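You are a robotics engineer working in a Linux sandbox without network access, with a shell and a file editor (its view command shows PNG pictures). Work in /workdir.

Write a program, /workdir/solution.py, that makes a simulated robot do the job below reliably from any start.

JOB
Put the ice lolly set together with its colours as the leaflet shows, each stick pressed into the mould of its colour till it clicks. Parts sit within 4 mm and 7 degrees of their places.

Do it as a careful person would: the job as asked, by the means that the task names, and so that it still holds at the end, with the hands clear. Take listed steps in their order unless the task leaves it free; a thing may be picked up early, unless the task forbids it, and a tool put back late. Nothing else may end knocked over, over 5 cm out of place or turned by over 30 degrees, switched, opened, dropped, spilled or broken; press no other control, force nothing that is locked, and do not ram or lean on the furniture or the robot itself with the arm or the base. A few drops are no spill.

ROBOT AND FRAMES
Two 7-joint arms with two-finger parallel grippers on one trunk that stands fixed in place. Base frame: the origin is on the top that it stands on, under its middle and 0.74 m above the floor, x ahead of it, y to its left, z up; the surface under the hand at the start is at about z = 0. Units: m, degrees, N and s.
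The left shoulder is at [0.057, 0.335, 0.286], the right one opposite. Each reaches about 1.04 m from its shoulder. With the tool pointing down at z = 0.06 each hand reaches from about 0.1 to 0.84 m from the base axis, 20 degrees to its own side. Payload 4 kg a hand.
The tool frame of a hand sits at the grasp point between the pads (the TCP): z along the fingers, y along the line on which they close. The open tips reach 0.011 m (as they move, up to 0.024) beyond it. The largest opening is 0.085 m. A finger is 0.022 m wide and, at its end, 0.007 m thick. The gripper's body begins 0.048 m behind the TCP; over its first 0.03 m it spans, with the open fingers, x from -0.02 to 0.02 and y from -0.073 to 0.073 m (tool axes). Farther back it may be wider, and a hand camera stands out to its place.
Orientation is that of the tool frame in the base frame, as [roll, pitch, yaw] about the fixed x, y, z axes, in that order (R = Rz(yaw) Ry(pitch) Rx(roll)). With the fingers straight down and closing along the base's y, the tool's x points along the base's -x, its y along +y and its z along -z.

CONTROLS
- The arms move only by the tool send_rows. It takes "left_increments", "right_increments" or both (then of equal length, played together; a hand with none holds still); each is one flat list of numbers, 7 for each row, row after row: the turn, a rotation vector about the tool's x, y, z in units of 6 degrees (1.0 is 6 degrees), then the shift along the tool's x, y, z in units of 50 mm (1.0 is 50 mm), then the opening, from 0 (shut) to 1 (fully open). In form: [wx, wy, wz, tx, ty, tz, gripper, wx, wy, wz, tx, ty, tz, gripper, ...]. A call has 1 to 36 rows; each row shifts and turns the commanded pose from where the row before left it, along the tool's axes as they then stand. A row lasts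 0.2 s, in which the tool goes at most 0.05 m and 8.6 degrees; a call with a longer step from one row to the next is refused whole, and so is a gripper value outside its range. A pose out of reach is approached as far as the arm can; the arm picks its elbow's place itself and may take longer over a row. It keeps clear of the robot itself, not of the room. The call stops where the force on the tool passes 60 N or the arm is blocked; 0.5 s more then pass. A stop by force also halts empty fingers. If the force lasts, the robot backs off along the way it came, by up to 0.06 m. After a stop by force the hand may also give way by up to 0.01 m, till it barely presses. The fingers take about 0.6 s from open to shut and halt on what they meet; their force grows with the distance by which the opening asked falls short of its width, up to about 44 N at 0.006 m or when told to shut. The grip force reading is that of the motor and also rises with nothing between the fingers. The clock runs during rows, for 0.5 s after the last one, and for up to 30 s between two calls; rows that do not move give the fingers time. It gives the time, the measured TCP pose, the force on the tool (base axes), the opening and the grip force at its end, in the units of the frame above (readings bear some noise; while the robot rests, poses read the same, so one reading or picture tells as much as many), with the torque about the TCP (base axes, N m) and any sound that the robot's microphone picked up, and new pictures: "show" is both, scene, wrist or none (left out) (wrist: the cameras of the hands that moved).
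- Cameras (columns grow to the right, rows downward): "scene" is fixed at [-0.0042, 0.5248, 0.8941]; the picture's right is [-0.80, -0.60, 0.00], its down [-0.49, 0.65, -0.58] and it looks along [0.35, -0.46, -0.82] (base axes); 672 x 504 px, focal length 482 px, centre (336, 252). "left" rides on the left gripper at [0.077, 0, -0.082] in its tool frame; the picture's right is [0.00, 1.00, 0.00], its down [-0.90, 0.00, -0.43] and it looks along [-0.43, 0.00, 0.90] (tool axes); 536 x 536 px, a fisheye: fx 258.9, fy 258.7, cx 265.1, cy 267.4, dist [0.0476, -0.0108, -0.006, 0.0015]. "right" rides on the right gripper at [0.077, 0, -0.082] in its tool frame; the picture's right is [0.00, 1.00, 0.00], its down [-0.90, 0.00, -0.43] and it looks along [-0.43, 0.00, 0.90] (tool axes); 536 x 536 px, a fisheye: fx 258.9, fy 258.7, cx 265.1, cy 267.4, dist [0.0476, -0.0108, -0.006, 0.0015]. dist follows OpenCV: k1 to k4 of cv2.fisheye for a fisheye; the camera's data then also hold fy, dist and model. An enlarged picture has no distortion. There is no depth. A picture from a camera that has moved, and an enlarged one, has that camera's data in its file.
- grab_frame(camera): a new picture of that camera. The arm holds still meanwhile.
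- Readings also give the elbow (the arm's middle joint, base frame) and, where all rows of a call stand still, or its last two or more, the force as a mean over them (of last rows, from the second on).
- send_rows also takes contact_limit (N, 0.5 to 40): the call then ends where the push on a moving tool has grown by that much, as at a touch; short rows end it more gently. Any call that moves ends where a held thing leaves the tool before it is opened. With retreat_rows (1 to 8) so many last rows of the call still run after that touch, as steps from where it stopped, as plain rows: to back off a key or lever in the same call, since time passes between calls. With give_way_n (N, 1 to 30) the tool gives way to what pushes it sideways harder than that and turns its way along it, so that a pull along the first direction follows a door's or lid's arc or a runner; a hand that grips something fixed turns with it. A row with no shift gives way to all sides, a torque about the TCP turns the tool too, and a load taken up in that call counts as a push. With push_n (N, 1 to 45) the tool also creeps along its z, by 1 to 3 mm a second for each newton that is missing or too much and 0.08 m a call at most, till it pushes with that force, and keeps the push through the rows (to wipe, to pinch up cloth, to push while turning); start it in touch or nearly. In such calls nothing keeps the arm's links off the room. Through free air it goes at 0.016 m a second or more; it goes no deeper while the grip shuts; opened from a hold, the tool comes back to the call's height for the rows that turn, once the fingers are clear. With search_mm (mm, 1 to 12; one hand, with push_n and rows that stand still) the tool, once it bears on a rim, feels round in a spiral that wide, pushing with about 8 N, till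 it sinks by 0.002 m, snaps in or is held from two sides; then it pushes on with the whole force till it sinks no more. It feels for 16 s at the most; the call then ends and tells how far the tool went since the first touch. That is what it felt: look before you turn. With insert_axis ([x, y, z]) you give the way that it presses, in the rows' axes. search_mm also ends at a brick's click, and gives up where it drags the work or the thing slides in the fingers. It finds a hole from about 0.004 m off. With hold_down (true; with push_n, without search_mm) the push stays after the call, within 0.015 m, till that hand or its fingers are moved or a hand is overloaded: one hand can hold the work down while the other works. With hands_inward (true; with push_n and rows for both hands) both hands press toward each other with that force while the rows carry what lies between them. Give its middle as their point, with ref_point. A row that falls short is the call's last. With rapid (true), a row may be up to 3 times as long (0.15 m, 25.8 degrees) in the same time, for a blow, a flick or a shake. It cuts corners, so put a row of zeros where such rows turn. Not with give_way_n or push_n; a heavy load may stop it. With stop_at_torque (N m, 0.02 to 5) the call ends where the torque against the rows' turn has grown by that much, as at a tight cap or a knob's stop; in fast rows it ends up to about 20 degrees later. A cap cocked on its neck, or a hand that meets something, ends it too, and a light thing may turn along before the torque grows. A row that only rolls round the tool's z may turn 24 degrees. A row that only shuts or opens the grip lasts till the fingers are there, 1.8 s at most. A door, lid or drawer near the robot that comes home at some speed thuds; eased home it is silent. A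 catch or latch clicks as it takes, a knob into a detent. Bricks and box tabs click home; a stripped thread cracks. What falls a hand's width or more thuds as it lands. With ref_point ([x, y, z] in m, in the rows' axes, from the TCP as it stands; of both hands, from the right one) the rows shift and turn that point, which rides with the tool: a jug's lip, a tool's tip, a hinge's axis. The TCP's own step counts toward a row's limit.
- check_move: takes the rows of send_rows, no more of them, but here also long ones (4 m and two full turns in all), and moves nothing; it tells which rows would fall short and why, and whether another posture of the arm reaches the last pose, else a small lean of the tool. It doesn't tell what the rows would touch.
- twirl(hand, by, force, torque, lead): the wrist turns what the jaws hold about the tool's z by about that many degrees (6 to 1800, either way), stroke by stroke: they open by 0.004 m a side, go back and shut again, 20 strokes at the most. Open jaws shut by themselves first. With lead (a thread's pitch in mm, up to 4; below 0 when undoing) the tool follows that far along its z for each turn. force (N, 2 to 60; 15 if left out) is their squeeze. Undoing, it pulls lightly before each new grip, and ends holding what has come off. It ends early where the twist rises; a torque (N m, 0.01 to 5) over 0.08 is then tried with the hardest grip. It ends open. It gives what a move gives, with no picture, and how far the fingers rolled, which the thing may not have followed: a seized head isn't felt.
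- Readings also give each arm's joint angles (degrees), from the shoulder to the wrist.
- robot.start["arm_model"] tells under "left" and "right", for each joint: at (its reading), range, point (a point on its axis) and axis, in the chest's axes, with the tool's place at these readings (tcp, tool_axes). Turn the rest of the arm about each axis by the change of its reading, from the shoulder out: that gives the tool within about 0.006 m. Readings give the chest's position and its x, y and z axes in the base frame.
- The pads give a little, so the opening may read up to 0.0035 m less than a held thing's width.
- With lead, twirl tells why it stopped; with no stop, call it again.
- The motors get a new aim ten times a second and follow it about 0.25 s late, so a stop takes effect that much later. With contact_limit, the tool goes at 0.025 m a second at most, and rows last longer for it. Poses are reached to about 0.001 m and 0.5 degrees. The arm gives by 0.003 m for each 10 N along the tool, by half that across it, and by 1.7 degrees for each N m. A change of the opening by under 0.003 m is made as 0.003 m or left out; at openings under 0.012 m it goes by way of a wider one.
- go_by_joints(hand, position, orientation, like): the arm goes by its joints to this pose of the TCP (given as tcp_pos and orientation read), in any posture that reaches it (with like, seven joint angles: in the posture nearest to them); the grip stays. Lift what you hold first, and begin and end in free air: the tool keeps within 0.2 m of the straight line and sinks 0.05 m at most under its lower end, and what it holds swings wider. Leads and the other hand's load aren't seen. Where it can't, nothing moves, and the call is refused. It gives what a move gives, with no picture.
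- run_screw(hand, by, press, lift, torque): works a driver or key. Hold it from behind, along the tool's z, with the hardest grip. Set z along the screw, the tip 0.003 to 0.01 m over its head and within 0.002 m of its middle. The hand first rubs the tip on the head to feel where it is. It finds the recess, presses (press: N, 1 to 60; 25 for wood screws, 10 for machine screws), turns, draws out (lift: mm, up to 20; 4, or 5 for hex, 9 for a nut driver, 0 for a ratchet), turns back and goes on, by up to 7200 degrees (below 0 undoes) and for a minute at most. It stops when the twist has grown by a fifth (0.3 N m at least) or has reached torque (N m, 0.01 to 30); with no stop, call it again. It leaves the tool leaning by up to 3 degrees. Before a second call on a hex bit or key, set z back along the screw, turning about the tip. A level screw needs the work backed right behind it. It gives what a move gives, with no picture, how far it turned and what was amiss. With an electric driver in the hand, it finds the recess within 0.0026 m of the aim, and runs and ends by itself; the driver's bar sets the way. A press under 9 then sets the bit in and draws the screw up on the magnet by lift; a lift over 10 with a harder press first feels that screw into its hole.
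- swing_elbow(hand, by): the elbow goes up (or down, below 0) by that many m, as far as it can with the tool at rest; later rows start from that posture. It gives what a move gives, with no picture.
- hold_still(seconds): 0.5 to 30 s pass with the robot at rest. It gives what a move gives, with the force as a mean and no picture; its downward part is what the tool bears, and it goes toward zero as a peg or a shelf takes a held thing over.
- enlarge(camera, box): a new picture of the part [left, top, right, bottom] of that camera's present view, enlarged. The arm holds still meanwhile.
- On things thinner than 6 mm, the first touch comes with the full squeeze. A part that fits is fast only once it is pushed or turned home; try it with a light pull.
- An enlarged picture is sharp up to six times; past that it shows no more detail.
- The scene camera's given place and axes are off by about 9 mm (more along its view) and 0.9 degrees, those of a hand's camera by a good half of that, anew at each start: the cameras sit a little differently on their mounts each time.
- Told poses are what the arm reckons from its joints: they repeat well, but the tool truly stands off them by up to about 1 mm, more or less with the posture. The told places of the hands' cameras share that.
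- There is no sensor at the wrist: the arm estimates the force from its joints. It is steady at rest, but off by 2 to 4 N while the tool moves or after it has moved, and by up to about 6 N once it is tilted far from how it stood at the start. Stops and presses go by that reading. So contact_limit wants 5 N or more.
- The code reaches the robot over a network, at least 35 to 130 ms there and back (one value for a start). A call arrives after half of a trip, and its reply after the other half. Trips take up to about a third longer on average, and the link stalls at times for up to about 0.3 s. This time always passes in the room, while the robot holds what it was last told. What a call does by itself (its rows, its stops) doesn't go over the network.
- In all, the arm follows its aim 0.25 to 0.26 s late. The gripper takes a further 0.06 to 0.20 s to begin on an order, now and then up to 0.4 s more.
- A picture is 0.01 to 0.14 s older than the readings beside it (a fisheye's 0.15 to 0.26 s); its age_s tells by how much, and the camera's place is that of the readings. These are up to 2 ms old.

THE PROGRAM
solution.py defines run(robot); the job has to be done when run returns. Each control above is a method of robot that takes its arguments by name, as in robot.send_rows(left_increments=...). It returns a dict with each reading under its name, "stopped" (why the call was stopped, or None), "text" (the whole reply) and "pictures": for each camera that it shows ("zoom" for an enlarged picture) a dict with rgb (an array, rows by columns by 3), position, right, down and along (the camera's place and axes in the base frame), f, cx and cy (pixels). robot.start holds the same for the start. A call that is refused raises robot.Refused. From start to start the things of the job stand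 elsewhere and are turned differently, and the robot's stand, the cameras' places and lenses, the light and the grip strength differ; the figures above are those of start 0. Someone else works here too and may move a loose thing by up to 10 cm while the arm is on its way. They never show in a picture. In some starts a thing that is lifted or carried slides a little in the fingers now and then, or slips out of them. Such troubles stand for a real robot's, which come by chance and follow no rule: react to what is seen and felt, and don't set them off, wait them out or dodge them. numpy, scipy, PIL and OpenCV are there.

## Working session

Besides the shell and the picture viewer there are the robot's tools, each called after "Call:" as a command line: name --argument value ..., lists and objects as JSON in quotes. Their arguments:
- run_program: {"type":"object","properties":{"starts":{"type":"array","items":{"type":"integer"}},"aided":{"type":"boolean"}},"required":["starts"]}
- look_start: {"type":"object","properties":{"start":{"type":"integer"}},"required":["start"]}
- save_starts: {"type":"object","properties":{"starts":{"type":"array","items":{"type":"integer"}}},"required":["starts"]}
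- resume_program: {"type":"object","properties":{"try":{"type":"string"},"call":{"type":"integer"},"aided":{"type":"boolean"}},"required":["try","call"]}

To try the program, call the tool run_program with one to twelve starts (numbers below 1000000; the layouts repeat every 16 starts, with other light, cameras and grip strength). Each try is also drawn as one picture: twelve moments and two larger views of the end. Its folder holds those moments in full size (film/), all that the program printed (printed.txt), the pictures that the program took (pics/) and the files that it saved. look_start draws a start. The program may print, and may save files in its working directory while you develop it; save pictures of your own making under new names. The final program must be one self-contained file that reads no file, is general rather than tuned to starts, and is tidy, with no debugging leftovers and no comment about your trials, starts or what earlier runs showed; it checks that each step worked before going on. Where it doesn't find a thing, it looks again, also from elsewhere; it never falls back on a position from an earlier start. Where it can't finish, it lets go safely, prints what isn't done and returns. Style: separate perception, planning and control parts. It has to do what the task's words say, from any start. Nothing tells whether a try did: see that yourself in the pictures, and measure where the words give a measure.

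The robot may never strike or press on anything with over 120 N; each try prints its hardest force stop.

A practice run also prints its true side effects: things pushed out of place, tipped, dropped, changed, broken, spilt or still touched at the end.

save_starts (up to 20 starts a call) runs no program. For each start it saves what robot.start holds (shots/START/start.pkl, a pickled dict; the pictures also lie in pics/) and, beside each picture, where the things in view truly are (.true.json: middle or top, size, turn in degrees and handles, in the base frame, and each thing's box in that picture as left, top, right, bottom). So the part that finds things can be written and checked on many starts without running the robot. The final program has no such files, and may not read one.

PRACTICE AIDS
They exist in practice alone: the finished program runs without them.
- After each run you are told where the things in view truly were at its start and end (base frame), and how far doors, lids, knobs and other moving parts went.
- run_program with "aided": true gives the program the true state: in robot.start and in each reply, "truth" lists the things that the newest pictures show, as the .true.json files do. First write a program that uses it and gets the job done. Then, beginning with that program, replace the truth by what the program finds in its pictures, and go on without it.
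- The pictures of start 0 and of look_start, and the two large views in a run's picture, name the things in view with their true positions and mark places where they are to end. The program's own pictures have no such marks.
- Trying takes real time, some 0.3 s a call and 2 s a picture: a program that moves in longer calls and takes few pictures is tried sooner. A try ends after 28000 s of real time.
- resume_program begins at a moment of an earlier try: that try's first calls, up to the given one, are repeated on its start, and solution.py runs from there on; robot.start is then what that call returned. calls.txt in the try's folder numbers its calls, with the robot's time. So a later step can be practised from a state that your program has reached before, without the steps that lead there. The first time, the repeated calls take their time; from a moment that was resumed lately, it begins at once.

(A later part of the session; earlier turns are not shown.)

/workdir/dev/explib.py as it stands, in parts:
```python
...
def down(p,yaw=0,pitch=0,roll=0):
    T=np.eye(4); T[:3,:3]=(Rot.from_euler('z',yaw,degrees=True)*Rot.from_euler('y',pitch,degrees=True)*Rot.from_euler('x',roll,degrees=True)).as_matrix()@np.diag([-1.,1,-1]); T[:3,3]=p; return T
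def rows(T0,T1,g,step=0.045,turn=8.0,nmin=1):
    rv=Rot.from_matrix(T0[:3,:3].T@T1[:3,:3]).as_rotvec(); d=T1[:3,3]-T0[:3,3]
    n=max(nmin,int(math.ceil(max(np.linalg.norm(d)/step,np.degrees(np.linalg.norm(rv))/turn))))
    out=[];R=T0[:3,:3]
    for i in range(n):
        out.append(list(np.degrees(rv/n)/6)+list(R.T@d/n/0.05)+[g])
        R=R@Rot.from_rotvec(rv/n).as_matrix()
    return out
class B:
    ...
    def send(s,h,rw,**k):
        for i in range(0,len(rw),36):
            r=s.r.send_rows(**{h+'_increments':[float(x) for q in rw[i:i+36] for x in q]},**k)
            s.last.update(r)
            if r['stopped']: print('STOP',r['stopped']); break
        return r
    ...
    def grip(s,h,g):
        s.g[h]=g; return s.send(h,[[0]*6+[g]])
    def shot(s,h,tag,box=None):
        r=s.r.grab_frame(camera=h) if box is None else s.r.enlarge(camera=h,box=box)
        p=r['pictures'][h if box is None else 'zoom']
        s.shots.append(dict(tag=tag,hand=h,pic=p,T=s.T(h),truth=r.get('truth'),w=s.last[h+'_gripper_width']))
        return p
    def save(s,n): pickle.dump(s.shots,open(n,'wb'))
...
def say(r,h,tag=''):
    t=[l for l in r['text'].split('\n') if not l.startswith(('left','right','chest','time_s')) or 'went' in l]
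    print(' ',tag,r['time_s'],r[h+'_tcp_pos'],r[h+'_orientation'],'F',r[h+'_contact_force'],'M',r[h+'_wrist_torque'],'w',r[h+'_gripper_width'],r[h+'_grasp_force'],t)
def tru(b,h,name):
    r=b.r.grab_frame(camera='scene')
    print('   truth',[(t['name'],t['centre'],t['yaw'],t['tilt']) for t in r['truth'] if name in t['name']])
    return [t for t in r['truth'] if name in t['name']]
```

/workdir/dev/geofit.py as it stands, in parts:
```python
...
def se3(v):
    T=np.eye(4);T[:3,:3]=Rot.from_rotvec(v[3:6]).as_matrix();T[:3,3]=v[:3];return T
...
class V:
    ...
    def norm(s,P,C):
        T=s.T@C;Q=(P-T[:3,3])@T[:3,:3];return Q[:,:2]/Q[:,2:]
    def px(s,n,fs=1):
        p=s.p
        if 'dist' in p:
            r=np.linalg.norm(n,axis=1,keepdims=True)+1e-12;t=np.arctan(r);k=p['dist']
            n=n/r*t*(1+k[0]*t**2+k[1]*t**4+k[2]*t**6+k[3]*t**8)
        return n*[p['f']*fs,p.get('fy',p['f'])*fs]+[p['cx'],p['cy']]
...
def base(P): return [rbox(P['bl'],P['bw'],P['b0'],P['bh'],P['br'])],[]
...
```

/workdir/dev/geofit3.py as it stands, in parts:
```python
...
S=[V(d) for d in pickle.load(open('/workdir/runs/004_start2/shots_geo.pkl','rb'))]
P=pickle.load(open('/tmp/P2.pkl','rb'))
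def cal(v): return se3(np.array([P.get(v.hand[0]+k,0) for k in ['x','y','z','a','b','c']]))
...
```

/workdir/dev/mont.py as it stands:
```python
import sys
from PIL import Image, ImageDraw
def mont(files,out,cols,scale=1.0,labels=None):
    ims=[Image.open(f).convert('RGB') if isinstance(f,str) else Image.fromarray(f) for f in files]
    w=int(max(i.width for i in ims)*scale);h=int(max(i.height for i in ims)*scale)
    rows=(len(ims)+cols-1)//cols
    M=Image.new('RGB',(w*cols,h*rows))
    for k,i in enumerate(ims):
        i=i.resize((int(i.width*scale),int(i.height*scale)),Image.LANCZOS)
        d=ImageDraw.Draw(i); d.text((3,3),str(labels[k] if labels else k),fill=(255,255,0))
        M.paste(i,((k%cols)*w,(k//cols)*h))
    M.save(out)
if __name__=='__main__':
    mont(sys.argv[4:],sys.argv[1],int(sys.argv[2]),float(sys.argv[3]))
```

View /workdir/view/a.png

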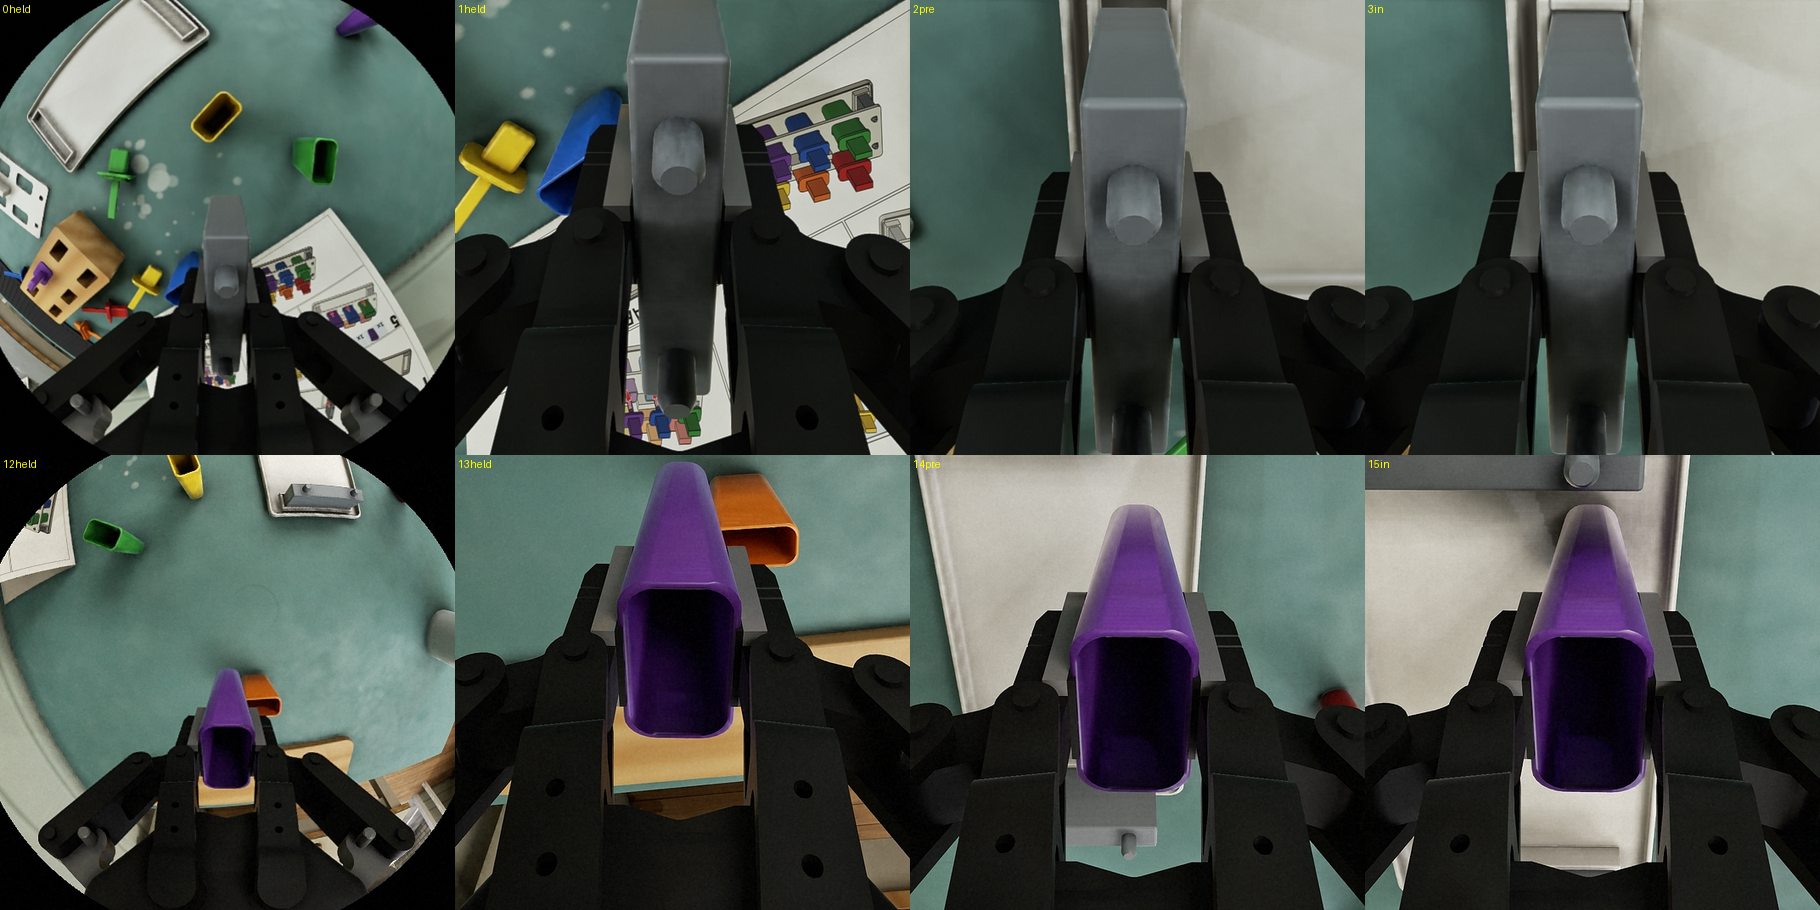

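```bash
cd /workdir
cat dev/explib.py > solution.py; cat >> solution.py <<'E'
def run(robot):
    b=B(robot)
    cmd={h:b.T(h) for h in('left','right')}
    def mv(h,T,g=None,step=.045,**k):
        if g is not None: b.g[h]=g
        print(h,robot.check_move(**{h+'_increments':[float(x) for q in rows(cmd[h],T,1,.1,30) for x in q]})['text'])
        r=b.send(h,rows(cmd[h],T,b.g[h],step),**k); cmd[h]=b.T(h) if r['stopped'] else T
        print('   err',np.round((b.T(h)[:3,3]-T[:3,3])*1000,1),r[h+'_joint angles'],r[h+'_elbow']); return r
    def fr(p,z,y):
        T=np.eye(4);z=np.array(z,float);y=np.array(y,float);z/=np.linalg.norm(z);y-=z*(y@z);y/=np.linalg.norm(y);T[:3,:3]=np.c_[np.cross(y,z),y,z];T[:3,3]=p;return T
    def sh(T,x=0,y=0,z=0):
        U=T.copy();U[:3,3]+=T[:3,:3]@[x,y,z];return U
    # gripper side views
    mv('right',down([.42,-.15,.25],90-180),.3)
    mv('left',fr([.42,.13,.27],[0,-1,-.1],[-1,0,0])); b.shot('left','side')
    mv('right',down([.42,-.15,.25],0),.3); b.shot('left','front')
    mv('right',down([.42,-.15,.25],-90),0); b.shot('left','side'); b.grip('right',1); b.shot('left','side')
    mv('left',down([.4,.3,.3],0)); 
    mv('left',down([.55,.4,.35],-70,-15));b.shot('left','leaf'); mv('left',down([.45,.1,.35],0,-25));b.shot('left','leaf');b.shot('left','leaf',[68,68,468,468]);mv('left',down([.4,.3,.3],0)); 
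    S=np.eye(4);S[:3,:3]=Rot.from_euler('xz',[106,-139],degrees=True).as_matrix();S[:3,3]=[.4306,-.054,.0153]
    blade=sh(S,z=-.036)[:3,3]
    A=down(blade+[0,0,.015],-49)
    mv('right',sh(A,z=-.1),.3); b.shot('right','pre'); mv('right',A,step=.02); say(b.grip('right',0),'right','grip')
    GA=np.linalg.inv(S)@A
    mv('right',sh(A,z=-.17),step=.03); b.shot('right','held')
    a=np.radians(50)
    zB=np.array([0,-np.sin(a),-np.cos(a)])
    best=None
    for s in(1,-1):
        H=fr([.40,0,.2],-zB,[0,-s*np.cos(a),s*np.sin(a)])
        if (H@GA)[2,2]<0: best=H
    H=best; print(H@GA)
    mv('right',H@GA); tru(b,'right','green lolly s')
    Bp=H@fr([0,0,.030],[0,0,-1],[0,1,0])
    if Bp[0,0]>0: Bp=H@fr([0,0,.030],[0,0,-1],[0,-1,0])
    mv('left',sh(Bp,z=-.07),.4); b.shot('left','hand'); b.shot('right','hand')
    mv('left',Bp,step=.02); b.shot('left','hand'); r=b.grip('left',0); say(r,'left','grip'); say(r,'right','')
    say(b.grip('right',.4),'right','open'); mv('right',sh(H@GA,z=-.08)); mv('right',down([.4,-.3,.25],0)); b.shot('left','held');tru(b,'right','green lolly s')
    M=np.array([.556,.15,0])
    mv('left',down(M+[0,0,.2],142-180)); b.shot('left','over'); mv('left',down(M+[0,0,.125],142-180),step=.02);b.shot('left','over')
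    r=mv('left',down(M+[0,0,.105],142-180),step=.002,contact_limit=5); say(r,'left','touch'); tru(b,'left','green lolly')
    for i in range(10):
        r=b.send('left',[[0,0,0,0,0,1/50,0]]); say(r,'left','press')
        if r['left_contact_force'][2]>35: break
    tru(b,'left','green lolly');b.shot('left','in')
    cmd['left']=b.T('left')
    mv('left',down(M+[0,0,.14],142-180),step=.005); tru(b,'left','green lolly')
    r=mv('left',down(M+[0,0,.105],142-180),step=.003,contact_limit=5); say(r,'left','touch')
    b.grip('left',.3); mv('left',down(M+[0,0,.2],142-180)); b.shot('left','done')
    b.save('shots_h.pkl')
E
```

```text
(no output)
```

Call:
run_program --starts '[2]' --aided true

```text
start 2: the program ran to its end; ended at 78 s after 81 calls; force stops 0; side effects: ly mould green is still touched; picture: runs/007_start2/film.png
truly, at the start (base frame, m): lolly stand base middle [0.311, 0.02, 0.008], turned -90.0 degrees; stand end middle [0.339, 0.327, 0.028], turned 132.0 degrees; stand end middle [0.537, 0.043, 0.028], turned 52.0 degrees; mould rack middle [0.254, -0.257, 0.014], turned 18.0 degrees; red lolly mould middle [0.156, 0.092, 0.04], turned 117.0 degrees; orange lolly mould middle [0.424, 0.367, 0.04], turned -5.0 degrees; yellow lolly mould middle [0.462, 0.091, 0.04], turned 99.0 degrees; green lolly mould middle [0.556, 0.15, 0.04], turned 142.0 degrees; blue lolly mould middle [0.59, -0.068, 0.04], turned -89.0 degrees; purple lolly mould middle [0.453, 0.313, 0.04], turned 81.0 degrees; red lolly stick middle [0.571, -0.278, 0.018], turned 130.0 degrees; orange lolly stick middle [0.593, -0.385, 0.018], turned -41.0 degrees; yellow lolly stick middle [0.58, -0.163, 0.018], turned -166.0 degrees; green lolly stick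 middle [0.437, -0.06, 0.018], turned -139.0 degrees; blue lolly stick middle [0.394, -0.407, 0.018], turned 124.0 degrees; purple lolly stick middle [0.441, -0.255, 0.052], turned -90.0 degrees
truly, at the end (base frame, m): lolly stand base middle [0.311, 0.02, 0.008], turned -90.0 degrees; stand end middle [0.339, 0.327, 0.028], turned 132.0 degrees; stand end middle [0.537, 0.043, 0.028], turned 52.0 degrees; mould rack middle [0.254, -0.257, 0.014], turned 18.0 degrees; red lolly mould middle [0.156, 0.092, 0.04], turned 117.0 degrees; orange lolly mould middle [0.424, 0.367, 0.04], turned -5.0 degrees; yellow lolly mould middle [0.468, 0.09, 0.04], turned 111.0 degrees; green lolly mould middle [0.551, 0.153, 0.143], turned 142.0 degrees; blue lolly mould middle [0.59, -0.068, 0.04], turned -89.0 degrees; purple lolly mould middle [0.453, 0.313, 0.04], turned 81.0 degrees; red lolly stick middle [0.571, -0.278, 0.018], turned 130.0 degrees; orange lolly stick middle [0.593, -0.385, 0.018], turned -41.0 degrees; yellow lolly stick middle [0.58, -0.163, 0.018], turned -166.0 degrees; green lolly stick middle [0.417, 0.134, 0.018], turned -42.0 degrees; blue lolly stick middle [0.394, -0.407, 0.018], turned 124.0 degrees; purple lolly stick middle [0.441, -0.255, 0.052], turned -90.0 degrees
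0.4, -0.32, 0.15] w 0.0 25.3 ["stopped in row 4 (left hand): the force on the tool changed by as much as was asked; the commanded pose now lies on the row's line, as far along as the tool got"]
   truth [('green lolly mould', [0.556, 0.15, 0.04], 142.0, 1), ('green lolly stick', [0.417, 0.134, 0.018], -42.0, 106)]
  press 56.4 [0.5834, 0.1466, 0.1033] [179.4, -4.6, 163.2] F [0.8, 1.2, 4.8] M [-0.3, -0.18, 0.12] w 0.0 25.4 []
  press 57.2 [0.5834, 0.1465, 0.1033] [179.4, -4.6, 163.2] F [0.6, 1.4, 4.8] M [-0.33, -0.2, 0.11] w 0.0 24.6 []
  press 58.0 [0.5836, 0.1467, 0.1032] [179.4, -4.6, 163.2] F [1.7, 1.1, 6.8] M [-0.28, -0.05, 0.2] w 0.0 25.2 []
  press 58.9 [0.5838, 0.1462, 0.1031] [179.4, -4.5, 163.2] F [2.2, 1.7, 8.4] M [-0.3, 0.04, 0.21] w 0.0 24.9 []
  press 59.7 [0.5838, 0.1465, 0.103] [179.4, -4.5, 163.2] F [2.1, 1.7, 9.8] M [-0.3, 0.03, 0.23] w 0.0 20.6 []
  press 60.5 [0.5839, 0.1467, 0.1029] [179.4, -4.4, 163.2] F [2.1, 1.4, 11.5] M [-0.22, 0.04, 0.22] w 0.0 21.0 []
  press 61.4 [0.5843, 0.1466, 0.1029] [179.4, -4.4, 163.2] F [2.3, 0.8, 12.7] M [-0.16, 0.04, 0.17] w 0.0 20.9 []
  press 62.2 [0.5842, 0.1462, 0.1029] [179.4, -4.3, 163.3] F [2.5, 0.9, 14.6] M [-0.18, 0.03, 0.17] w 0.0 20.8 []
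  press 63.0 [0.5849, 0.1461, 0.1028] [179.4, -4.3, 163.2] F [2.4, -0.1, 15.4] M [-0.04, -0.07, 0.16] w 0.0 20.9 []
  press 63.9 [0.5847, 0.1465, 0.1027] [179.4, -4.2, 163.3] F [2.5, 0.0, 16.6] M [-0.06, -0.07, 0.15] w 0.0 21.1 []
   truth [('green lolly mould', [0.556, 0.15, 0.04], 142.0, 2), ('green lolly stick', [0.417, 0.134, 0.018], -42.0, 106)]
left every row is in reach
   err [-1.7  0.8 -9.6] [-14.5, 65.0, -79.4, 82.8, 63.3, 83.6, 154.0] [0.4239, 0.4351, 0.4691]
   truth [('green lolly mould', [0.548, 0.153, 0.04], 138.0, 0), ('green lolly stick', [0.417, 0.134, 0.018], -42.0, 106)]
left every row is in reach
STOP stopped in row 12 (left hand): the force on the tool changed by as much as was asked; the commanded pose now lies on the row's line, as far along as the tool got
   err [-2.3  0.5 -7.2] [-14.3, 67.1, -77.1, 84.8, 65.4, 80.3, 152.6] [0.431, 0.435, 0.455]
  touch 70.4 [0.5537, 0.1505, 0.0978] [-179.8, -0.2, 141.7] F [0.2, 1.9, 1.2] M [-0.26, -0.01, 0.22] w 0.0 24.5 ["stopped in row 12 (left hand): the force on the tool changed by as much as was asked; the commanded pose now lies on the row's line, as far along as the tool got"]
left every row is in reach
   err [0.1 0.  0.9] [-13.7, 59.5, -81.8, 76.5, 58.2, 90.0, 157.7] [0.406, 0.4261, 0.5051]
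```

```bash
cd /workdir; cut -c1-260 runs/007*/printed.txt | grep -v "every row"; cat > /tmp/v.py <<'E'
import pickle,sys
sys.path.insert(0,'dev')
from mont import mont
S=pickle.load(open('runs/007_start2/shots_h.pkl','rb'))
idx=list(range(16))
mont([S[i]['pic']['rgb'] for i in idx],'view/a.png',4,0.85,[str(i)+S[i]['tag'] for i in idx])
E
python3 /tmp/v.py
```

```text
   err [-0.2  0.  -0.3] [-4.8, 21.5, -42.8, 97.3, 15.5, 67.4, 48.1] [0.209, -0.3501, 0.6791]
   err [-0.4  0.4  0.6] [-42.4, 48.8, -36.7, 119.9, -62.7, 65.7, 153.4] [0.2869, 0.5471, 0.566]
   err [ 0.3 -0.3 -0.3] [-17.9, 30.6, -67.2, 97.0, 29.4, 72.4, 124.6] [0.2561, -0.4029, 0.651]
   err [ 0.   0.1 -0.6] [-4.5, 21.5, -42.2, 97.3, 15.3, 67.4, 48.3] [0.2088, -0.349, 0.6792]
   err [ 0.3  0.4 -0.2] [-31.0, 8.7, -40.7, 100.7, 5.6, 72.8, 168.9] [0.1079, 0.367, 0.702]
left left hand would fall short: row 3 (row 3: joint 6, 7 at its end (1 is at the shoulder); short by 0.057 m and 22.0 degrees; another posture of the arm reaches the last pose)
   err [-44.8 -29.5 -14.9] [-44.5, 69.4, -128.3, 82.5, 68.1, 117.3, 175.4] [0.3289, 0.6159, 0.4391]
   err [ 68.7 -45.1 -25.7] [8.4, 41.1, -70.3, 73.6, 59.8, 94.6, 87.7] [0.33, 0.2998, 0.6071]
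   err [ -2.9 -75.2 -11.3] [-35.1, 40.4, -93.1, 96.7, 38.0, 90.3, 97.5] [0.2721, 0.4939, 0.6099]
   err [-0.1  0.1 -0.2] [3.9, 40.3, -46.2, 95.6, 32.8, 58.8, 70.2] [0.3292, -0.3189, 0.61]
   err [-0.9  0.  -0.8] [8.3, 48.7, -38.5, 100.8, 40.7, 45.7, 63.8] [0.3709, -0.2908, 0.5661]
  grip 32.6 [0.4528, -0.08, 0.0397] [-179.8, -0.1, 131.0] F [-1.6, 0.6, 1.9] M [-0.24, -0.31, -0.14] w 0.0108 31.1 []
   err [-0.3 -0.7 -0. ] [2.2, 34.8, -48.9, 89.7, 27.5, 68.2, 74.6] [0.2961, -0.3279, 0.6341]
[[ 2.58966538e-16  1.00000000e+00  7.34103892e-17  4.00000000e-01]
 [ 5.59192903e-01 -4.02332063e-17  8.29037573e-01 -4.00131635e-02]
 [ 8.29037573e-01 -8.42506513e-17 -5.59192903e-01  1.85247540e-01]
 [ 0.00000000e+00  0.00000000e+00  0.00000000e+00  1.00000000e+00]]
   err [-0.4 -0.5 -0. ] [-39.3, 58.4, -72.3, 124.2, -2.2, 13.4, 80.9] [0.3289, -0.5619, 0.511]
   truth [('green lolly stick', [0.4, -0.009, 0.194], 180.0, 49)]
   err [ 73.8 -59.1 -24.3] [-33.6, 53.3, -86.1, 115.0, 61.1, 25.9, 79.9] [0.332, 0.5241, 0.5422]
   err [ 89.7 -53.8 -27.4] [-20.8, 51.4, -70.1, 113.0, 69.8, 14.4, 70.4] [0.3601, 0.454, 0.5531]
  grip 43.6 [0.4893, -0.0312, 0.1915] [-133.4, -3.3, -159.1] F [-1.9, 0.7, 1.7] M [-0.08, -0.46, 0.38] w 0.0 25.0 []
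   43.6 [0.3997, -0.0405, 0.1849] [-179.8, -56.2, 89.8] F [2.2, 1.8, 1.4] M [-0.37, 0.05, 0.41] w 0.0108 31.3 []
  open 44.7 [0.3997, -0.0405, 0.1849] [-179.8, -56.2, 89.9] F [2.2, 1.7, 1.5] M [-0.35, 0.05, 0.39] w 0.0337 0.0 ['heard: thud']
   err [ 0.2 -0.1 -0.4] [-53.4, 54.9, -79.3, 122.0, -2.4, 28.0, 81.2] [0.2541, -0.6099, 0.5331]
   err [ 0.6 -0.3 -0.6] [-52.5, 39.7, -93.7, 107.0, 40.3, 79.1, 128.7] [0.2109, -0.5469, 0.613]
   truth [('green lolly stick', [0.417, 0.134, 0.018], -42.0, 106)]
   err [ 31.6  -5.1 -28.8] [-8.0, 63.4, -75.5, 65.6, 57.5, 92.8, 143.0] [0.4281, 0.3922, 0.4799]
   err [ 28.3  -3.3 -22. ] [-9.3, 67.9, -73.3, 72.1, 61.4, 85.6, 139.4] [0.4411, 0.402, 0.4492]
STOP stopped in row 4 (left hand): the force on the tool changed by as much as was asked; the commanded pose now lies on the row's line, as far along as the tool got
   err [28.8 -3.4 -1.6] [-9.3, 67.8, -73.1, 72.2, 61.2, 85.3, 139.5] [0.4401, 0.4031, 0.451]
  touch 55.4 [0.5848, 0.1466, 0.1034] [179.4, -4.0, 163.2] F [-0.5, 2.2, 2.4] M [-0.4, -0.32, 0.15] w 0.0 25.3 ["stopped in row 4 (left hand): the force on the tool changed by as much as was asked; the commanded pose now lies on the row's line, as far along as
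   truth [('green lolly mould', [0.556, 0.15, 0.04], 142.0, 1), ('green lolly stick', [0.417, 0.134, 0.018], -42.0, 106)]
  press 56.4 [0.5834, 0.1466, 0.1033] [179.4, -4.6, 163.2] F [0.8, 1.2, 4.8] M [-0.3, -0.18, 0.12] w 0.0 25.4 []
  press 57.2 [0.5834, 0.1465, 0.1033] [179.4, -4.6, 163.2] F [0.6, 1.4, 4.8] M [-0.33, -0.2, 0.11] w 0.0 24.6 []
  press 58.0 [0.5836, 0.1467, 0.1032] [179.4, -4.6, 163.2] F [1.7, 1.1, 6.8] M [-0.28, -0.05, 0.2] w 0.0 25.2 []
  press 58.9 [0.5838, 0.1462, 0.1031] [179.4, -4.5, 163.2] F [2.2, 1.7, 8.4] M [-0.3, 0.04, 0.21] w 0.0 24.9 []
  press 59.7 [0.5838, 0.1465, 0.103] [179.4, -4.5, 163.2] F [2.1, 1.7, 9.8] M [-0.3, 0.03, 0.23] w 0.0 20.6 []
  press 60.5 [0.5839, 0.1467, 0.1029] [179.4, -4.4, 163.2] F [2.1, 1.4, 11.5] M [-0.22, 0.04, 0.22] w 0.0 21.0 []
  press 61.4 [0.5843, 0.1466, 0.1029] [179.4, -4.4, 163.2] F [2.3, 0.8, 12.7] M [-0.16, 0.04, 0.17] w 0.0 20.9 []
  press 62.2 [0.5842, 0.1462, 0.1029] [179.4, -4.3, 163.3] F [2.5, 0.9, 14.6] M [-0.18, 0.03, 0.17] w 0.0 20.8 []
  press 63.0 [0.5849, 0.1461, 0.1028] [179.4, -4.3, 163.2] F [2.4, -0.1, 15.4] M [-0.04, -0.07, 0.16] w 0.0 20.9 []
  press 63.9 [0.5847, 0.1465, 0.1027] [179.4, -4.2, 163.3] F [2.5, 0.0, 16.6] M [-0.06, -0.07, 0.15] w 0.0 21.1 []
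   truth [('green lolly mould', [0.556, 0.15, 0.04], 142.0, 2), ('green lolly stick', [0.417, 0.134, 0.018], -42.0, 106)]
   err [-1.7  0.8 -9.6] [-14.5, 65.0, -79.4, 82.8, 63.3, 83.6, 154.0] [0.4239, 0.4351, 0.4691]
   truth [('green lolly mould', [0.548, 0.153, 0.04], 138.0, 0), ('green lolly stick', [0.417, 0.134, 0.018], -42.0, 106)]
STOP stopped in row 12 (left hand): the force on the tool changed by as much as was asked; the commanded pose now lies on the row's line, as far along as the tool got
   err [-2.3  0.5 -7.2] [-14.3, 67.1, -77.1, 84.8, 65.4, 80.3, 152.6] [0.431, 0.435, 0.455]
  touch 70.4 [0.5537, 0.1505, 0.0978] [-179.8, -0.2, 141.7] F [0.2, 1.9, 1.2] M [-0.26, -0.01, 0.22] w 0.0 24.5 ["stopped in row 12 (left hand): the force on the tool changed by as much as was asked; the commanded pose now lies on the row's line, as far along 
   err [0.1 0.  0.9] [-13.7, 59.5, -81.8, 76.5, 58.2, 90.0, 157.7] [0.406, 0.4261, 0.5051]
```

View /workdir/view/a.png

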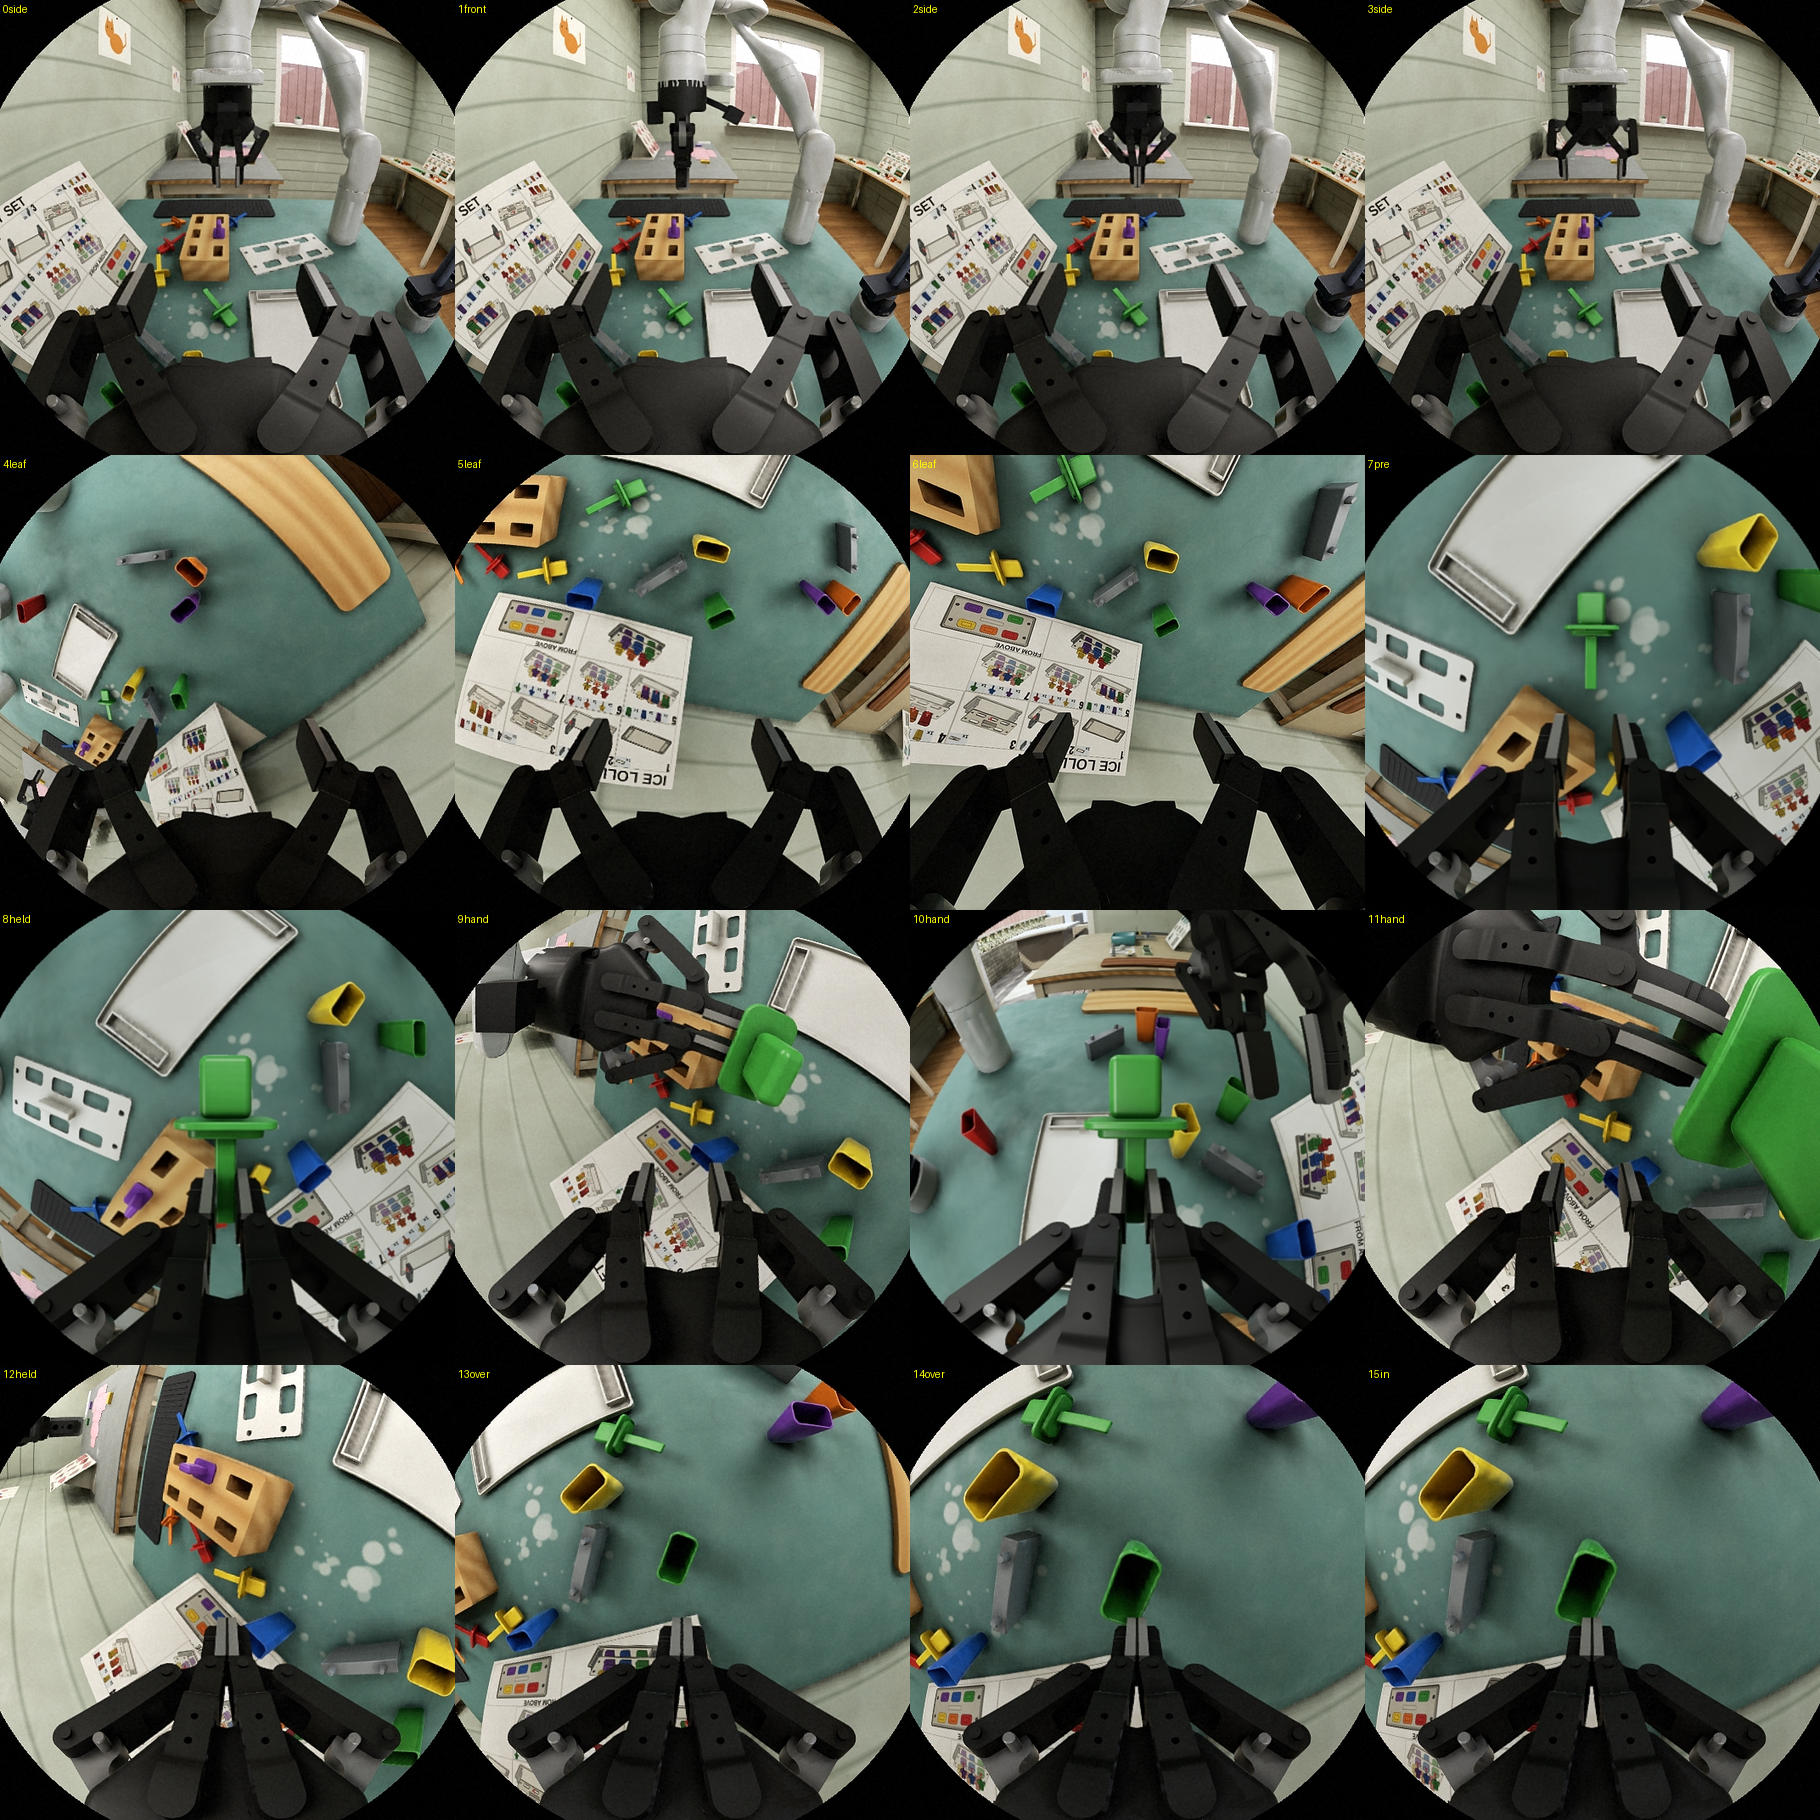

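```bash
cd /workdir; cat > dev/geofit4.py <<'E'
from geofit import *
from explib import down
S=[V(d) for d in pickle.load(open('/workdir/runs/007_start2/shots_h.pkl','rb'))]
P=pickle.load(open('/tmp/P2.pkl','rb'))
def cal(v): return se3(np.array([P.get(v.hand[0]+k,0) for k in ['x','y','z','a','b','c']]))
def rect(v,T,o,u,w,ur,wr,k=2.5):
    a=np.arange(ur[0],ur[1],1/k);b=np.arange(wr[0],wr[1],1/k);A,B=np.meshgrid(a,b)
    X=(np.array(o)+A.reshape(-1,1)*u+B.reshape(-1,1)*w)/1000
    p=(v.px(v.norm(X@T[:3,:3].T+T[:3,3],cal(v)))-.5).reshape(*A.shape,2).astype(np.float32)
    im=cv2.remap(v.rgb,p[...,0],p[...,1],cv2.INTER_CUBIC)
    im=(255*(im/255.)**.6).astype(np.uint8)
    for x in range(int(ur[0]),int(ur[1]),20):
        cv2.line(im,(int((x-ur[0])*k),0),(int((x-ur[0])*k),2000),(255,0,0),1); cv2.putText(im,str(x),(int((x-ur[0])*k)-8,28),0,.4,(0,0,255),1)
    for x in range(int(wr[0]),int(wr[1]),20):
        cv2.line(im,(0,int((x-wr[0])*k)),(2000,int((x-wr[0])*k)),(255,0,0),1); cv2.putText(im,str(x),(6,int((x-wr[0])*k)-2),0,.4,(0,0,255),1)
    return im
ex,ey,ez=np.eye(3)
ims=[rect(S[1],down([.42,-.15,.25],0),[0,0,0],ex,ez,(-80,140),(-240,40)),rect(S[0],down([.42,-.15,.25],-90),[0,0,0],ey,ez,(-100,100),(-240,40)),rect(S[3],down([.42,-.15,.25],-90),[0,0,0],ey,ez,(-100,100),(-240,40))]
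mont(ims,'/workdir/view/a.png',3,1)
E
cd dev; python3 geofit4.py; cd ..; python3 - <<'E'
from PIL import Image
im=Image.open('/workdir/runs/006_start2/film.png');print(im.size)
E
ls runs/006_start2/film
```

```text
(1280, 1000)
00_0s.png
01_16s.png
02_33s.png
03_49s.png
04_69s.png
05_83s.png
06_90s.png
07_103s.png
08_117s.png
09_130s.png
10_143s.png
11_151s.png
```

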